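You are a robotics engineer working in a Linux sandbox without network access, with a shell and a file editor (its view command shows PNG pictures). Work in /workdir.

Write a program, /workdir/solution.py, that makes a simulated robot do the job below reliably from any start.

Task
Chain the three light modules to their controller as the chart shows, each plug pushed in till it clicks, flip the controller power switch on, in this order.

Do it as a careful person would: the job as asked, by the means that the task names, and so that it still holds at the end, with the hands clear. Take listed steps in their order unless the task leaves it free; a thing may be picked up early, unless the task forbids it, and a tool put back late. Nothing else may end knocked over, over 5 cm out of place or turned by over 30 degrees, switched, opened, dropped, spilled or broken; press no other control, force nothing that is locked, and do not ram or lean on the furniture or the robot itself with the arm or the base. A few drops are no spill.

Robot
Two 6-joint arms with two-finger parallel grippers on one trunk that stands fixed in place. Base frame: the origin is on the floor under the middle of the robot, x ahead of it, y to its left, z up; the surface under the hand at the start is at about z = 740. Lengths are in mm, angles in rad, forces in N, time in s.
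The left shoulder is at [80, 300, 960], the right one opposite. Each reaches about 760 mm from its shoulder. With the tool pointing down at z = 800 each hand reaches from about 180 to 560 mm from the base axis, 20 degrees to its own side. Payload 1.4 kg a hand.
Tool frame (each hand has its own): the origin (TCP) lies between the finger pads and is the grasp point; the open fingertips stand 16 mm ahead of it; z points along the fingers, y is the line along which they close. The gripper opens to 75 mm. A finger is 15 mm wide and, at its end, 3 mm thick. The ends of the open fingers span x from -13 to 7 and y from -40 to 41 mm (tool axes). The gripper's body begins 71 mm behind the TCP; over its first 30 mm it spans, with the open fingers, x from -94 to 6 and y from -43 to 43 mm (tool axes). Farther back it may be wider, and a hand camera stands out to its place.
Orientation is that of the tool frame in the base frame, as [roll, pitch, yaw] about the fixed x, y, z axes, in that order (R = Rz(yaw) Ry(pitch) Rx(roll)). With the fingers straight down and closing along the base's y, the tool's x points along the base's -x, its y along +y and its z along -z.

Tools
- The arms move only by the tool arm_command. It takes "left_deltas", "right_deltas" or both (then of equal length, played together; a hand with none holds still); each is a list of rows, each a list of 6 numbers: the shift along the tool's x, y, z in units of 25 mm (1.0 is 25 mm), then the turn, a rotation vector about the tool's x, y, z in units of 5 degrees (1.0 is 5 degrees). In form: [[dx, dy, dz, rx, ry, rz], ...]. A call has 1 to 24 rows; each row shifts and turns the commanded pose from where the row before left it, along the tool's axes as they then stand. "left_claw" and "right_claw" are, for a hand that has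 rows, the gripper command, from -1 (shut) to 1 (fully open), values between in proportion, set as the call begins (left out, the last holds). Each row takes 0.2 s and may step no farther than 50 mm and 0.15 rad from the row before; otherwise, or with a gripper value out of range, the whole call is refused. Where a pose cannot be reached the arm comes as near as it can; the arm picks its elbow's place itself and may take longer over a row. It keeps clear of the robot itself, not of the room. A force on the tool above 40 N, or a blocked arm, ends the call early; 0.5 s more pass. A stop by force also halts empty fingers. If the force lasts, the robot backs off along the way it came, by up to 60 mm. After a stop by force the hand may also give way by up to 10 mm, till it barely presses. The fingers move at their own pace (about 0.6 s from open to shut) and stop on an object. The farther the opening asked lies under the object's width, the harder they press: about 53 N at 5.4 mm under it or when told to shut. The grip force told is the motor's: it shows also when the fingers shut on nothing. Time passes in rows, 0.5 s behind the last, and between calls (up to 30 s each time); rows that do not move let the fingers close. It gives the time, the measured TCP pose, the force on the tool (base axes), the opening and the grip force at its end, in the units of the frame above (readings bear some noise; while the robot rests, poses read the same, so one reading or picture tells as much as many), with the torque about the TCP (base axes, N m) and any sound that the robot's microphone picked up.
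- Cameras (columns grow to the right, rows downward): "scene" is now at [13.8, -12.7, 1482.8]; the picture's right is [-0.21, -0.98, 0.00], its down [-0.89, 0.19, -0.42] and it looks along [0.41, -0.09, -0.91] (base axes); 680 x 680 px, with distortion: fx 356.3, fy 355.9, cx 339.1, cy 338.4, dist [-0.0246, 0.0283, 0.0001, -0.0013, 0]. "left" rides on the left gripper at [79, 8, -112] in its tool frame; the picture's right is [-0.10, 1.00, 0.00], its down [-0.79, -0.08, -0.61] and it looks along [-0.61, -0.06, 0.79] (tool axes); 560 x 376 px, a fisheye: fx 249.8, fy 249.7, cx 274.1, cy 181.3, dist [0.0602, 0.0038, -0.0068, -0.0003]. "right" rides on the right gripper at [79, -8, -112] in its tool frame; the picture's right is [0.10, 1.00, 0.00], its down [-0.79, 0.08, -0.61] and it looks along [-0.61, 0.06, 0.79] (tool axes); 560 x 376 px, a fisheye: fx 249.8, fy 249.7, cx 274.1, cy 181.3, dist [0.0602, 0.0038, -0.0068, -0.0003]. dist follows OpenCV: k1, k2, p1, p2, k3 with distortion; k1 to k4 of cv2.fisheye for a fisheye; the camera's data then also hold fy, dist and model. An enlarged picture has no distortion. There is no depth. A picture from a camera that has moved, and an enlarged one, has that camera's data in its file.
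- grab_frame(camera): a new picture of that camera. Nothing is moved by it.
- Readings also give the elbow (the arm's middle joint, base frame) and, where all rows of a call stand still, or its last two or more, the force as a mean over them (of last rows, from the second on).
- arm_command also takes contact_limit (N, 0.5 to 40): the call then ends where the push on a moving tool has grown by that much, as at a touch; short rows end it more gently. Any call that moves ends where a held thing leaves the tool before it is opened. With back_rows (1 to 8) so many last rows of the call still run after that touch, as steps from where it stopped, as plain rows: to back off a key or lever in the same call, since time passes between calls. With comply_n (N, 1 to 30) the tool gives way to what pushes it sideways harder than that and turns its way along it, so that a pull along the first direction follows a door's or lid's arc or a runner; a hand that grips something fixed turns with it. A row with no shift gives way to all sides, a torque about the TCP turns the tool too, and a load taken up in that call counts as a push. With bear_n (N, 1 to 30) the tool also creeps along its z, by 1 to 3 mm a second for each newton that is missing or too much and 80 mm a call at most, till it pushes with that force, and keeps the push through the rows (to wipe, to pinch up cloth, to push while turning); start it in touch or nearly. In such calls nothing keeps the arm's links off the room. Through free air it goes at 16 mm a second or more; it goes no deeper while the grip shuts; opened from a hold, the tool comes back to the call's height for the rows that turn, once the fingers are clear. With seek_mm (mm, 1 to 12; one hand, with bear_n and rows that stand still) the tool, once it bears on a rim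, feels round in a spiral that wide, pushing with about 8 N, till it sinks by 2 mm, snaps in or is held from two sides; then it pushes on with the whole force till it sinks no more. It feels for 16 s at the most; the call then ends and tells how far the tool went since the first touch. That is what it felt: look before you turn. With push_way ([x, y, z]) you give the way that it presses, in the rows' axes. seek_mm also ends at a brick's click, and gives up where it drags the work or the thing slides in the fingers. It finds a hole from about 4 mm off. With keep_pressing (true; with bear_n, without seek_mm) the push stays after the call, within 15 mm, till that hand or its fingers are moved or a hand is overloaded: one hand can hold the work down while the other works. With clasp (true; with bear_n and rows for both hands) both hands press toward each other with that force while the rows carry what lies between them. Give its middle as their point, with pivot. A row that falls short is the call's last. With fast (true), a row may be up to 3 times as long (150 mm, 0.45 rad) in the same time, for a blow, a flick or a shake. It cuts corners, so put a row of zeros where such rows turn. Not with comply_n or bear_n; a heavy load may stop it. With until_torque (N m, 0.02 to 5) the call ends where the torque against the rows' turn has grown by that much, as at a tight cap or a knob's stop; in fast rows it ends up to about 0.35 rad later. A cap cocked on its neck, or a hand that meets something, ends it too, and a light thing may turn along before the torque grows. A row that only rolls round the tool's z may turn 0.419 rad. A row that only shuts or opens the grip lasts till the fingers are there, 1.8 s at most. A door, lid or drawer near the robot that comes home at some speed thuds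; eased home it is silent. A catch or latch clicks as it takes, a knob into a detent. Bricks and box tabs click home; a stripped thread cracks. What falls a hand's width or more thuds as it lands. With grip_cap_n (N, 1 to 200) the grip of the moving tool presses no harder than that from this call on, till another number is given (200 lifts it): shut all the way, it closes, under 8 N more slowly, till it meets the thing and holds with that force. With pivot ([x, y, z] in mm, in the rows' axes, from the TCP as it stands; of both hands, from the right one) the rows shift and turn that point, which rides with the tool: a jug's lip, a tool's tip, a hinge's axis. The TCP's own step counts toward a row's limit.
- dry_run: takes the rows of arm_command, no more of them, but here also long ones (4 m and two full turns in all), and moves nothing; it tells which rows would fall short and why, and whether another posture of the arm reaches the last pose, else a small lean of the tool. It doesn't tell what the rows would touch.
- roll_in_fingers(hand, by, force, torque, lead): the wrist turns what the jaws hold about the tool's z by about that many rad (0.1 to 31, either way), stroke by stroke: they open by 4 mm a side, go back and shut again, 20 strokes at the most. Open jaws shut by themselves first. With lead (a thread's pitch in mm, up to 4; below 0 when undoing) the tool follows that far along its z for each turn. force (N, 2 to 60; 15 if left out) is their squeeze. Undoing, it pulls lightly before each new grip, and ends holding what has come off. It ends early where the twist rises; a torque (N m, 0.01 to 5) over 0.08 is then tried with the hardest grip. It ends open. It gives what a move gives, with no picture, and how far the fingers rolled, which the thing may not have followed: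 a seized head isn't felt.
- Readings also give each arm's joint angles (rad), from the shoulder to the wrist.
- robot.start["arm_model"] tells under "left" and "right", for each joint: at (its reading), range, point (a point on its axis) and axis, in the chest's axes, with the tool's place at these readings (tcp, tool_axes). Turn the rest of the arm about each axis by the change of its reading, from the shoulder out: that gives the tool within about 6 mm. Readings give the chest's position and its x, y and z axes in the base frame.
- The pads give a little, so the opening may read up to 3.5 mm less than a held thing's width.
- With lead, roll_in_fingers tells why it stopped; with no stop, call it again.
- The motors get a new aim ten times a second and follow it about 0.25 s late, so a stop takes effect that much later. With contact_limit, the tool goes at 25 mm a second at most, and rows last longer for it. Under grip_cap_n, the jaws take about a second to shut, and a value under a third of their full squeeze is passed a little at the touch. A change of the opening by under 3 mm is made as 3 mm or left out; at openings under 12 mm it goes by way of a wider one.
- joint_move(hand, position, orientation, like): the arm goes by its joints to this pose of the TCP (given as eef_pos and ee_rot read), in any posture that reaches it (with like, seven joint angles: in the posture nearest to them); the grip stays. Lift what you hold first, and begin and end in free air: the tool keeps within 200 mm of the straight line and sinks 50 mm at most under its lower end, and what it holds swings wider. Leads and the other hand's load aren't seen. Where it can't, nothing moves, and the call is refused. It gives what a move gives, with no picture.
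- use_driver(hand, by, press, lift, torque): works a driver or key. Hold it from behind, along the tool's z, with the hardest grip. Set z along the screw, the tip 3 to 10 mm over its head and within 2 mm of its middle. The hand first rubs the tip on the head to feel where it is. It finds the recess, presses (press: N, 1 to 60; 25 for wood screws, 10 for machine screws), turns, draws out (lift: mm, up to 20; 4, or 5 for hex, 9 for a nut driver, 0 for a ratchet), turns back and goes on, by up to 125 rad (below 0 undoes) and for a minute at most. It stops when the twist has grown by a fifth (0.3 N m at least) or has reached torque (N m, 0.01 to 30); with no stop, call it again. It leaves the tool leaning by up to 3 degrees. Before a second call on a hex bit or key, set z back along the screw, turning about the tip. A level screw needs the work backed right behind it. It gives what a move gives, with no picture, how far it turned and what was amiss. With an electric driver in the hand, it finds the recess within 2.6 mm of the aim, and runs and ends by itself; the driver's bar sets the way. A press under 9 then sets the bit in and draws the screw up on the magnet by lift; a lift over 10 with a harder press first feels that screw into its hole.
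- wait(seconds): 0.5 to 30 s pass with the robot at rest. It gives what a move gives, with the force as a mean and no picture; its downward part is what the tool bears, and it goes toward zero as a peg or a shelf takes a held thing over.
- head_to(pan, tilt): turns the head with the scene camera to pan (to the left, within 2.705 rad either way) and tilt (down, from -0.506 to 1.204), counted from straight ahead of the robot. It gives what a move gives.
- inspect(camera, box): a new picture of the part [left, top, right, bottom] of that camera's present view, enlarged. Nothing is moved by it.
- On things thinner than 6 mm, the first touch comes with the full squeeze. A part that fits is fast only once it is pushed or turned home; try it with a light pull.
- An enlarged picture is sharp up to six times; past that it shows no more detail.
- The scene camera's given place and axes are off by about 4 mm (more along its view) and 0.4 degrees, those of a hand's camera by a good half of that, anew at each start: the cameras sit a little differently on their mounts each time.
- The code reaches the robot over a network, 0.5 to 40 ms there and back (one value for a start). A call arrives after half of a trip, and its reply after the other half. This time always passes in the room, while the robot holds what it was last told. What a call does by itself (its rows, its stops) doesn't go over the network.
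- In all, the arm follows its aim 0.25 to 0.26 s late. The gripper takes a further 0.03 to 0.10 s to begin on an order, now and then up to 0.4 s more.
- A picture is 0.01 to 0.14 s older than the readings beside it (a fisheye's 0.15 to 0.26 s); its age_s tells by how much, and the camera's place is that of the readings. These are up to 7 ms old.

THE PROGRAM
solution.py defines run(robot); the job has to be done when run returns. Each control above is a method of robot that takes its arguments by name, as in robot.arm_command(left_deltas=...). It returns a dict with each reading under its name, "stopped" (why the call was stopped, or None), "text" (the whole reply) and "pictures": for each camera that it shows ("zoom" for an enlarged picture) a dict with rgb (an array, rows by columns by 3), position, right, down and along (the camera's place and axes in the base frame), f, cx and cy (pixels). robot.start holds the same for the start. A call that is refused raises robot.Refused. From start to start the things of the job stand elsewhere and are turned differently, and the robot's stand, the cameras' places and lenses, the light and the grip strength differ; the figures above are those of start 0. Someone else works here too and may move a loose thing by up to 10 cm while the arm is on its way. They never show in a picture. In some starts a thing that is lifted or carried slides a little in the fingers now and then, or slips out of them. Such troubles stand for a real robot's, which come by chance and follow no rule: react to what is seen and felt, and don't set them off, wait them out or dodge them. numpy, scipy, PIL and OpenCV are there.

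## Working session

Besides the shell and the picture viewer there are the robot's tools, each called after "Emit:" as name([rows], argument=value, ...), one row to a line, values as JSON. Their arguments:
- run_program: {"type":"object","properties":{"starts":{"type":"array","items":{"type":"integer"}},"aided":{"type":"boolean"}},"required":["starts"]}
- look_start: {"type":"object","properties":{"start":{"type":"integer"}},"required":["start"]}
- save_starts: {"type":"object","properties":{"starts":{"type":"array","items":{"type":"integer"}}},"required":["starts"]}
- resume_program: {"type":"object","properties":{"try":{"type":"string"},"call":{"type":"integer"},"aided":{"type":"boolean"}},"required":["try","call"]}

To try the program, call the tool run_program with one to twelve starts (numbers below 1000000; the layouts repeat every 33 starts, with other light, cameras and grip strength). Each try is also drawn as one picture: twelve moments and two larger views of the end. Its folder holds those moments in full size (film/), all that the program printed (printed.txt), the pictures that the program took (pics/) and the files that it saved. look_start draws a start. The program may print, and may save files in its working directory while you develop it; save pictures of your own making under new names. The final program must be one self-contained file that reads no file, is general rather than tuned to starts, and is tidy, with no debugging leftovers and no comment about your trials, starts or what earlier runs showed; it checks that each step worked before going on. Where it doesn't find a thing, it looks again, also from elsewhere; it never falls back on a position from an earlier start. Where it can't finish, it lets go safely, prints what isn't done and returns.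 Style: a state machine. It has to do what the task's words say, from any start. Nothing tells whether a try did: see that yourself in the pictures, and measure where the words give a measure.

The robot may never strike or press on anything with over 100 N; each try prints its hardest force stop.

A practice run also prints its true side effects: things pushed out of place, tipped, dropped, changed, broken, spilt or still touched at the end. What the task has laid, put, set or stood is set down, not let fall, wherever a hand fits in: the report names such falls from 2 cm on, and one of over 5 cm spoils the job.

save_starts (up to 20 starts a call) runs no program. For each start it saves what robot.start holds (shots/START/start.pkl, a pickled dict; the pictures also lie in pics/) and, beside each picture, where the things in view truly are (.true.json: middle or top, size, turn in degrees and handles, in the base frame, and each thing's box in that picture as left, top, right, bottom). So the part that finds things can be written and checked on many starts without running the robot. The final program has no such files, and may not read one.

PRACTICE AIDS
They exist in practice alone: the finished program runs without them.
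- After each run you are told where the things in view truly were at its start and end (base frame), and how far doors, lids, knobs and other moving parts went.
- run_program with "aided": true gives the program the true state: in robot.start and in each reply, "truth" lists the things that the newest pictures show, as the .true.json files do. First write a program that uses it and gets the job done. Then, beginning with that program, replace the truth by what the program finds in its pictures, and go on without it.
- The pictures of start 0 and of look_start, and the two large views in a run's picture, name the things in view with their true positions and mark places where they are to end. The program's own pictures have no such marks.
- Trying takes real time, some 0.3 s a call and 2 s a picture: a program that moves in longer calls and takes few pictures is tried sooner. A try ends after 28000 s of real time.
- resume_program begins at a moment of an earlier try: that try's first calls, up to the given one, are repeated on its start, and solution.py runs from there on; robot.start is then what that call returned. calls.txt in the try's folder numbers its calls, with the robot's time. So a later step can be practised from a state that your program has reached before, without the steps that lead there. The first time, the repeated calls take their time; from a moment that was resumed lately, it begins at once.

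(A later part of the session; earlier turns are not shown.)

View /workdir/v/m.png

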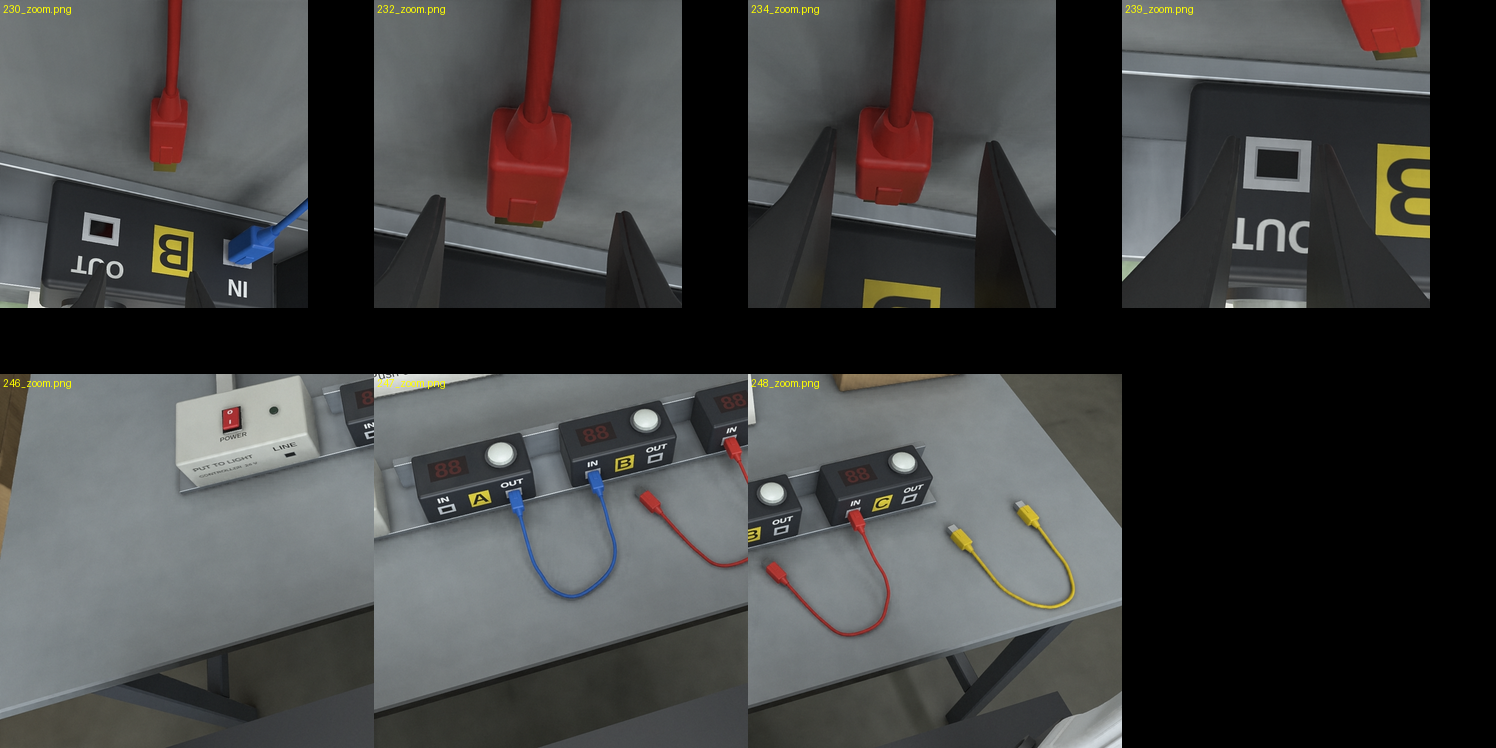

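Emit:
run_program(starts=[451,452,453,454,455,456,457,458,459])

```text
start 451: the program ran to its end; ended at 454 s after 346 calls; force stops 1, the hardest at 40 N; side effects: none; picture: runs/068_start451/film.png
truly, at the start (base frame, mm): yellow patch lead middle [340.0, -105.0, 743.0]; yellow plug middle [310.0, -3.0, 747.0], turned -12.0 degrees; yellow plug middle [408.0, -23.0, 747.0], turned -12.0 degrees; blue patch lead middle [346.0, -269.0, 743.0]; blue plug middle [419.0, -347.0, 747.0], turned -165.0 degrees; blue plug middle [322.0, -372.0, 747.0], turned -165.0 degrees; red patch lead middle [416.0, 222.0, 743.0]; red plug middle [357.0, 310.0, 747.0], turned 5.0 degrees; red plug middle [457.0, 320.0, 747.0], turned 5.0 degrees; controller power switch middle [555.0, 220.0, 819.0], turned to -7.0 degrees (shut -7.0, open 7.0)
truly, at the end (base frame, mm): yellow patch lead middle [401.0, 103.0, 760.0]; yellow plug middle [492.0, 160.0, 775.0], turned -90.0 degrees; yellow plug middle [492.0, 45.0, 776.0], turned -90.0 degrees; blue patch lead middle [401.0, -100.0, 760.0]; blue plug middle [492.0, -45.0, 776.0], turned -90.0 degrees; blue plug middle [492.0, -155.0, 776.0], turned -90.0 degrees; red patch lead middle [401.0, -300.0, 760.0]; red plug middle [492.0, -245.0, 776.0], turned -90.0 degrees; red plug middle [492.0, -355.0, 776.0], turned -90.0 degrees; controller power switch middle [555.0, 220.0, 819.0], turned to 7.0 degrees (shut -7.0, open 7.0)
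truly, parts that move: controller power switch turns from -7 (shut) to 7 (open) degrees: -7 at the start, -7 to 7 on the way, 7 at the end

start 452: the program ran to its end; ended at 519 s after 380 calls; force stops 0; side effects: none; picture: runs/068_start452/film.png
truly, at the start (base frame, mm): yellow patch lead middle [428.0, -55.0, 743.0]; yellow plug middle [366.0, 31.0, 747.0], turned 8.0 degrees; yellow plug middle [465.0, 45.0, 747.0], turned 8.0 degrees; blue patch lead middle [456.0, -254.0, 743.0]; blue plug middle [460.0, -362.0, 747.0], turned 152.0 degrees; blue plug middle [372.0, -315.0, 747.0], turned 152.0 degrees; red patch lead middle [361.0, 227.0, 743.0]; red plug middle [355.0, 332.0, 747.0], turned -25.0 degrees; red plug middle [446.0, 291.0, 747.0], turned -25.0 degrees; controller power switch middle [555.0, 320.0, 819.0], turned to -7.0 degrees (shut -7.0, open 7.0)
truly, at the end (base frame, mm): yellow patch lead middle [401.0, 202.0, 761.0]; yellow plug middle [492.0, 260.0, 776.0], turned -90.0 degrees; yellow plug middle [492.0, 145.0, 776.0], turned -90.0 degrees; blue patch lead middle [401.0, -4.0, 761.0]; blue plug middle [492.0, 55.0, 776.0], turned -90.0 degrees; blue plug middle [492.0, -55.0, 776.0], turned -90.0 degrees; red patch lead middle [401.0, -200.0, 760.0]; red plug middle [492.0, -145.0, 776.0], turned -90.0 degrees; red plug middle [492.0, -255.0, 776.0], turned -90.0 degrees; controller power switch middle [555.0, 320.0, 819.0], turned to 7.0 degrees (shut -7.0, open 7.0)
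truly, parts that move: controller power switch turns from -7 (shut) to 7 (open) degrees: -7 at the start, -7 to 7 on the way, 7 at the end

start 453: the program ran to its end; ended at 483 s after 353 calls; force stops 1, the hardest at 40 N; side effects: none; picture: runs/068_start453/film.png
truly, at the start (base frame, mm): yellow patch lead middle [470.0, -146.0, 743.0]; yellow plug middle [380.0, -89.0, 747.0], turned 29.0 degrees; yellow plug middle [467.0, -40.0, 747.0], turned 29.0 degrees; blue patch lead middle [470.0, -366.0, 743.0]; blue plug middle [459.0, -471.0, 747.0], turned 146.0 degrees; blue plug middle [376.0, -415.0, 747.0], turned 146.0 degrees; red patch lead middle [476.0, 99.0, 743.0]; red plug middle [400.0, 173.0, 747.0], turned 18.0 degrees; red plug middle [495.0, 204.0, 747.0], turned 18.0 degrees; controller power switch middle [605.0, 170.0, 819.0], turned to -7.0 degrees (shut -7.0, open 7.0)
truly, at the end (base frame, mm): yellow patch lead middle [451.0, 52.0, 760.0]; yellow plug middle [542.0, 110.0, 776.0], turned -90.0 degrees; yellow plug middle [542.0, -5.0, 776.0], turned -90.0 degrees; blue patch lead middle [451.0, -150.0, 761.0]; blue plug middle [542.0, -95.0, 776.0], turned -90.0 degrees; blue plug middle [542.0, -205.0, 776.0], turned -90.0 degrees; red patch lead middle [451.0, -350.0, 760.0]; red plug middle [542.0, -295.0, 775.0], turned -90.0 degrees; red plug middle [542.0, -405.0, 776.0], turned -90.0 degrees; controller power switch middle [605.0, 170.0, 819.0], turned to 7.0 degrees (shut -7.0, open 7.0)
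truly, parts that move: controller power switch turns from -7 (shut) to 7 (open) degrees: -7 at the start, -7 to 7 on the way, 7 at the end

start 454: the program ran to its end; ended at 492 s after 364 calls; force stops 1, the hardest at 40 N; side effects: none; picture: runs/068_start454/film.png
truly, at the start (base frame, mm): yellow patch lead middle [343.0, -153.0, 743.0]; yellow plug middle [336.0, -47.0, 747.0], turned -24.0 degrees; yellow plug middle [428.0, -88.0, 747.0], turned -24.0 degrees; blue patch lead middle [370.0, -212.0, 746.0]; blue plug middle [439.0, -293.0, 747.0], turned -167.0 degrees; blue plug middle [341.0, -315.0, 747.0], turned -168.0 degrees; red patch lead middle [325.0, 61.0, 743.0]; red plug middle [325.0, 167.0, 747.0], turned -28.0 degrees; red plug middle [413.0, 121.0, 747.0], turned -28.0 degrees; controller power switch middle [555.0, 220.0, 819.0], turned to -7.0 degrees (shut -7.0, open 7.0); wiring chart middle [775.0, -140.0, 873.0], turned -98.0 degrees
truly, at the end (base frame, mm): yellow patch lead middle [401.0, 102.0, 760.0]; yellow plug middle [492.0, 160.0, 776.0], turned -89.0 degrees; yellow plug middle [492.0, 45.0, 776.0], turned -90.0 degrees; blue patch lead middle [401.0, -101.0, 761.0]; blue plug middle [492.0, -45.0, 776.0], turned -90.0 degrees; blue plug middle [492.0, -155.0, 776.0], turned -90.0 degrees; red patch lead middle [401.0, -299.0, 760.0]; red plug middle [492.0, -245.0, 776.0], turned -90.0 degrees; red plug middle [492.0, -355.0, 775.0], turned -91.0 degrees; controller power switch middle [555.0, 220.0, 819.0], turned to 7.0 degrees (shut -7.0, open 7.0)
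truly, parts that move: controller power switch turns from -7 (shut) to 7 (open) degrees: -7 at the start, -7 to 7 on the way, 7 at the end

start 455: the program ran to its end; ended at 456 s after 340 calls; force stops 1, the hardest at 40 N; side effects: none; picture: runs/068_start455/film.png
truly, at the start (base frame, mm): yellow patch lead middle [365.0, -67.0, 743.0]; yellow plug middle [343.0, 37.0, 747.0], turned -16.0 degrees; yellow plug middle [439.0, 9.0, 747.0], turned -16.0 degrees; blue patch lead middle [419.0, -283.0, 743.0]; blue plug middle [449.0, -385.0, 747.0], turned 168.0 degrees; blue plug middle [351.0, -364.0, 747.0], turned 168.0 degrees; red patch lead middle [410.0, 59.0, 743.0]; red plug middle [370.0, 149.0, 747.0], turned 0.0 degrees; red plug middle [470.0, 149.0, 747.0], turned 0.0 degrees; controller power switch middle [555.0, 220.0, 819.0], turned to -7.0 degrees (shut -7.0, open 7.0); wiring chart middle [775.0, -56.0, 873.0], turned -102.0 degrees
truly, at the end (base frame, mm): yellow patch lead middle [401.0, 102.0, 761.0]; yellow plug middle [492.0, 160.0, 776.0], turned -90.0 degrees; yellow plug middle [492.0, 45.0, 776.0], turned -90.0 degrees; blue patch lead middle [401.0, -100.0, 761.0]; blue plug middle [492.0, -45.0, 776.0], turned -90.0 degrees; blue plug middle [492.0, -155.0, 776.0], turned -90.0 degrees; red patch lead middle [403.0, -292.0, 762.0]; red plug middle [492.0, -245.0, 776.0], turned -90.0 degrees; red plug middle [492.0, -355.0, 776.0], turned -90.0 degrees; controller power switch middle [555.0, 220.0, 819.0], turned to 7.0 degrees (shut -7.0, open 7.0)
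truly, parts that move: controller power switch turns from -7 (shut) to 7 (open) degrees: -7 at the start, -7 to 7 on the way, 7 at the end

start 456: the program ran to its end; ended at 493 s after 371 calls; force stops 1, the hardest at 40 N; side effects: none; picture: runs/068_start456/film.png
truly, at the start (base frame, mm): yellow patch lead middle [447.0, -125.0, 743.0]; yellow plug middle [354.0, -73.0, 747.0], turned 33.0 degrees; yellow plug middle [438.0, -19.0, 747.0], turned 33.0 degrees; blue patch lead middle [339.0, -342.0, 743.0]; blue plug middle [425.0, -405.0, 747.0], turned -154.0 degrees; blue plug middle [335.0, -448.0, 747.0], turned -154.0 degrees; red patch lead middle [386.0, 38.0, 743.0]; red plug middle [354.0, 139.0, 747.0], turned -10.0 degrees; red plug middle [452.0, 121.0, 747.0], turned -10.0 degrees; controller power switch middle [555.0, 220.0, 819.0], turned to -7.0 degrees (shut -7.0, open 7.0); wiring chart middle [776.0, -93.0, 873.0], turned -81.0 degrees
truly, at the end (base frame, mm): yellow patch lead middle [401.0, 102.0, 759.0]; yellow plug middle [492.0, 160.0, 776.0], turned -90.0 degrees; yellow plug middle [492.0, 45.0, 775.0], turned -90.0 degrees; blue patch lead middle [401.0, -100.0, 760.0]; blue plug middle [492.0, -45.0, 776.0], turned -90.0 degrees; blue plug middle [492.0, -155.0, 776.0], turned -90.0 degrees; red patch lead middle [401.0, -300.0, 760.0]; red plug middle [492.0, -245.0, 776.0], turned -90.0 degrees; red plug middle [492.0, -355.0, 775.0], turned -90.0 degrees; controller power switch middle [555.0, 220.0, 819.0], turned to 7.0 degrees (shut -7.0, open 7.0)
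truly, parts that move: controller power switch turns from -7 (shut) to 7 (open) degrees: -7 at the start, -7 to 7 on the way, 7 at the end

start 457: the program ran to its end; ended at 482 s after 361 calls; force stops 1, the hardest at 40 N; side effects: none; picture: runs/068_start457/film.png
truly, at the start (base frame, mm): yellow patch lead middle [411.0, -129.0, 743.0]; yellow plug middle [402.0, -23.0, 747.0], turned -23.0 degrees; yellow plug middle [494.0, -62.0, 747.0], turned -23.0 degrees; blue patch lead middle [387.0, -336.0, 743.0]; blue plug middle [484.0, -381.0, 747.0], turned -143.0 degrees; blue plug middle [404.0, -441.0, 747.0], turned -143.0 degrees; red patch lead middle [434.0, -25.0, 743.0]; red plug middle [405.0, 77.0, 747.0], turned -12.0 degrees; red plug middle [502.0, 56.0, 747.0], turned -12.0 degrees; controller power switch middle [605.0, 170.0, 819.0], turned to -7.0 degrees (shut -7.0, open 7.0)
truly, at the end (base frame, mm): yellow patch lead middle [451.0, 52.0, 760.0]; yellow plug middle [542.0, 110.0, 776.0], turned -90.0 degrees; yellow plug middle [542.0, -5.0, 776.0], turned -90.0 degrees; blue patch lead middle [451.0, -150.0, 760.0]; blue plug middle [542.0, -95.0, 776.0], turned -90.0 degrees; blue plug middle [542.0, -205.0, 775.0], turned -90.0 degrees; red patch lead middle [451.0, -350.0, 760.0]; red plug middle [542.0, -295.0, 775.0], turned -90.0 degrees; red plug middle [542.0, -405.0, 776.0], turned -90.0 degrees; controller power switch middle [605.0, 170.0, 819.0], turned to 7.0 degrees (shut -7.0, open 7.0)
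truly, parts that move: controller power switch turns from -7 (shut) to 7 (open) degrees: -7 at the start, -7 to 7 on the way, 7 at the end

start 458: the program ran to its end; ended at 523 s after 360 calls; force stops 0; side effects: none; picture: runs/068_start458/film.png
truly, at the start (base frame, mm): yellow patch lead middle [399.0, -135.0, 743.0]; yellow plug middle [363.0, -35.0, 747.0], turned -8.0 degrees; yellow plug middle [462.0, -49.0, 747.0], turned -8.0 degrees; blue patch lead middle [452.0, -251.0, 743.0]; blue plug middle [472.0, -355.0, 747.0], turned 163.0 degrees; blue plug middle [376.0, -326.0, 747.0], turned 163.0 degrees; red patch lead middle [454.0, 165.0, 743.0]; red plug middle [394.0, 253.0, 747.0], turned 6.0 degrees; red plug middle [494.0, 263.0, 747.0], turned 6.0 degrees; controller power switch middle [605.0, 170.0, 819.0], turned to -7.0 degrees (shut -7.0, open 7.0)
truly, at the end (base frame, mm): yellow patch lead middle [451.0, 52.0, 760.0]; yellow plug middle [542.0, 110.0, 776.0], turned -90.0 degrees; yellow plug middle [542.0, -5.0, 776.0], turned -90.0 degrees; blue patch lead middle [451.0, -149.0, 758.0]; blue plug middle [542.0, -95.0, 776.0], turned -90.0 degrees; blue plug middle [542.0, -205.0, 775.0], turned -90.0 degrees; red patch lead middle [451.0, -350.0, 760.0]; red plug middle [542.0, -295.0, 775.0], turned -90.0 degrees; red plug middle [542.0, -405.0, 776.0], turned -90.0 degrees; controller power switch middle [605.0, 170.0, 819.0], turned to 7.0 degrees (shut -7.0, open 7.0)
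truly, parts that move: controller power switch turns from -7 (shut) to 7 (open) degrees: -7 at the start, -7 to 7 on the way, 7 at the end

start 459: the program ran to its end; ended at 464 s after 344 calls; force stops 0; side effects: none; picture: runs/068_start459/film.png
truly, at the start (base frame, mm): yellow patch lead middle [408.0, -200.0, 743.0]; yellow plug middle [334.0, -123.0, 747.0], turned 16.0 degrees; yellow plug middle [430.0, -96.0, 747.0], turned 16.0 degrees; blue patch lead middle [424.0, -447.0, 743.0]; blue plug middle [425.0, -553.0, 747.0], turned 152.0 degrees; blue plug middle [336.0, -506.0, 747.0], turned 152.0 degrees; red patch lead middle [405.0, 133.0, 743.0]; red plug middle [375.0, 234.0, 747.0], turned -11.0 degrees; red plug middle [473.0, 215.0, 747.0], turned -11.0 degrees; controller power switch middle [555.0, 120.0, 819.0], turned to -7.0 degrees (shut -7.0, open 7.0)
truly, at the end (base frame, mm): yellow patch lead middle [401.0, 2.0, 761.0]; yellow plug middle [492.0, 60.0, 776.0], turned -90.0 degrees; yellow plug middle [492.0, -55.0, 776.0], turned -90.0 degrees; blue patch lead middle [401.0, -200.0, 760.0]; blue plug middle [492.0, -145.0, 776.0], turned -90.0 degrees; blue plug middle [492.0, -255.0, 775.0], turned -90.0 degrees; red patch lead middle [400.0, -401.0, 760.0]; red plug middle [492.0, -345.0, 775.0], turned -90.0 degrees; red plug middle [492.0, -455.0, 776.0], turned -90.0 degrees; controller power switch middle [555.0, 120.0, 819.0], turned to 7.0 degrees (shut -7.0, open 7.0)
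truly, parts that move: controller power switch turns from -7 (shut) to 7 (open) degrees: -7 at the start, -7 to 7 on the way, 7 at the end
```

```bash
cd /workdir; cmp solution.py final_v5.py && cmp solution.py runs/068_start459/solution.py && cmp solution.py runs/066_start427/solution.py && echo identical; grep -cE "open\(|pickle|truth|imwrite|DBG" solution.py; cat runs/06[678]_*/printed.txt | sort | uniq -c
```

```text
identical
0
      1 pick: the fingers did not close on the plug's sides
      1 pick: the plug does not lie latch up
      1 pick: the plug is not seen in the fingers
      1 push: the plug does not click
```

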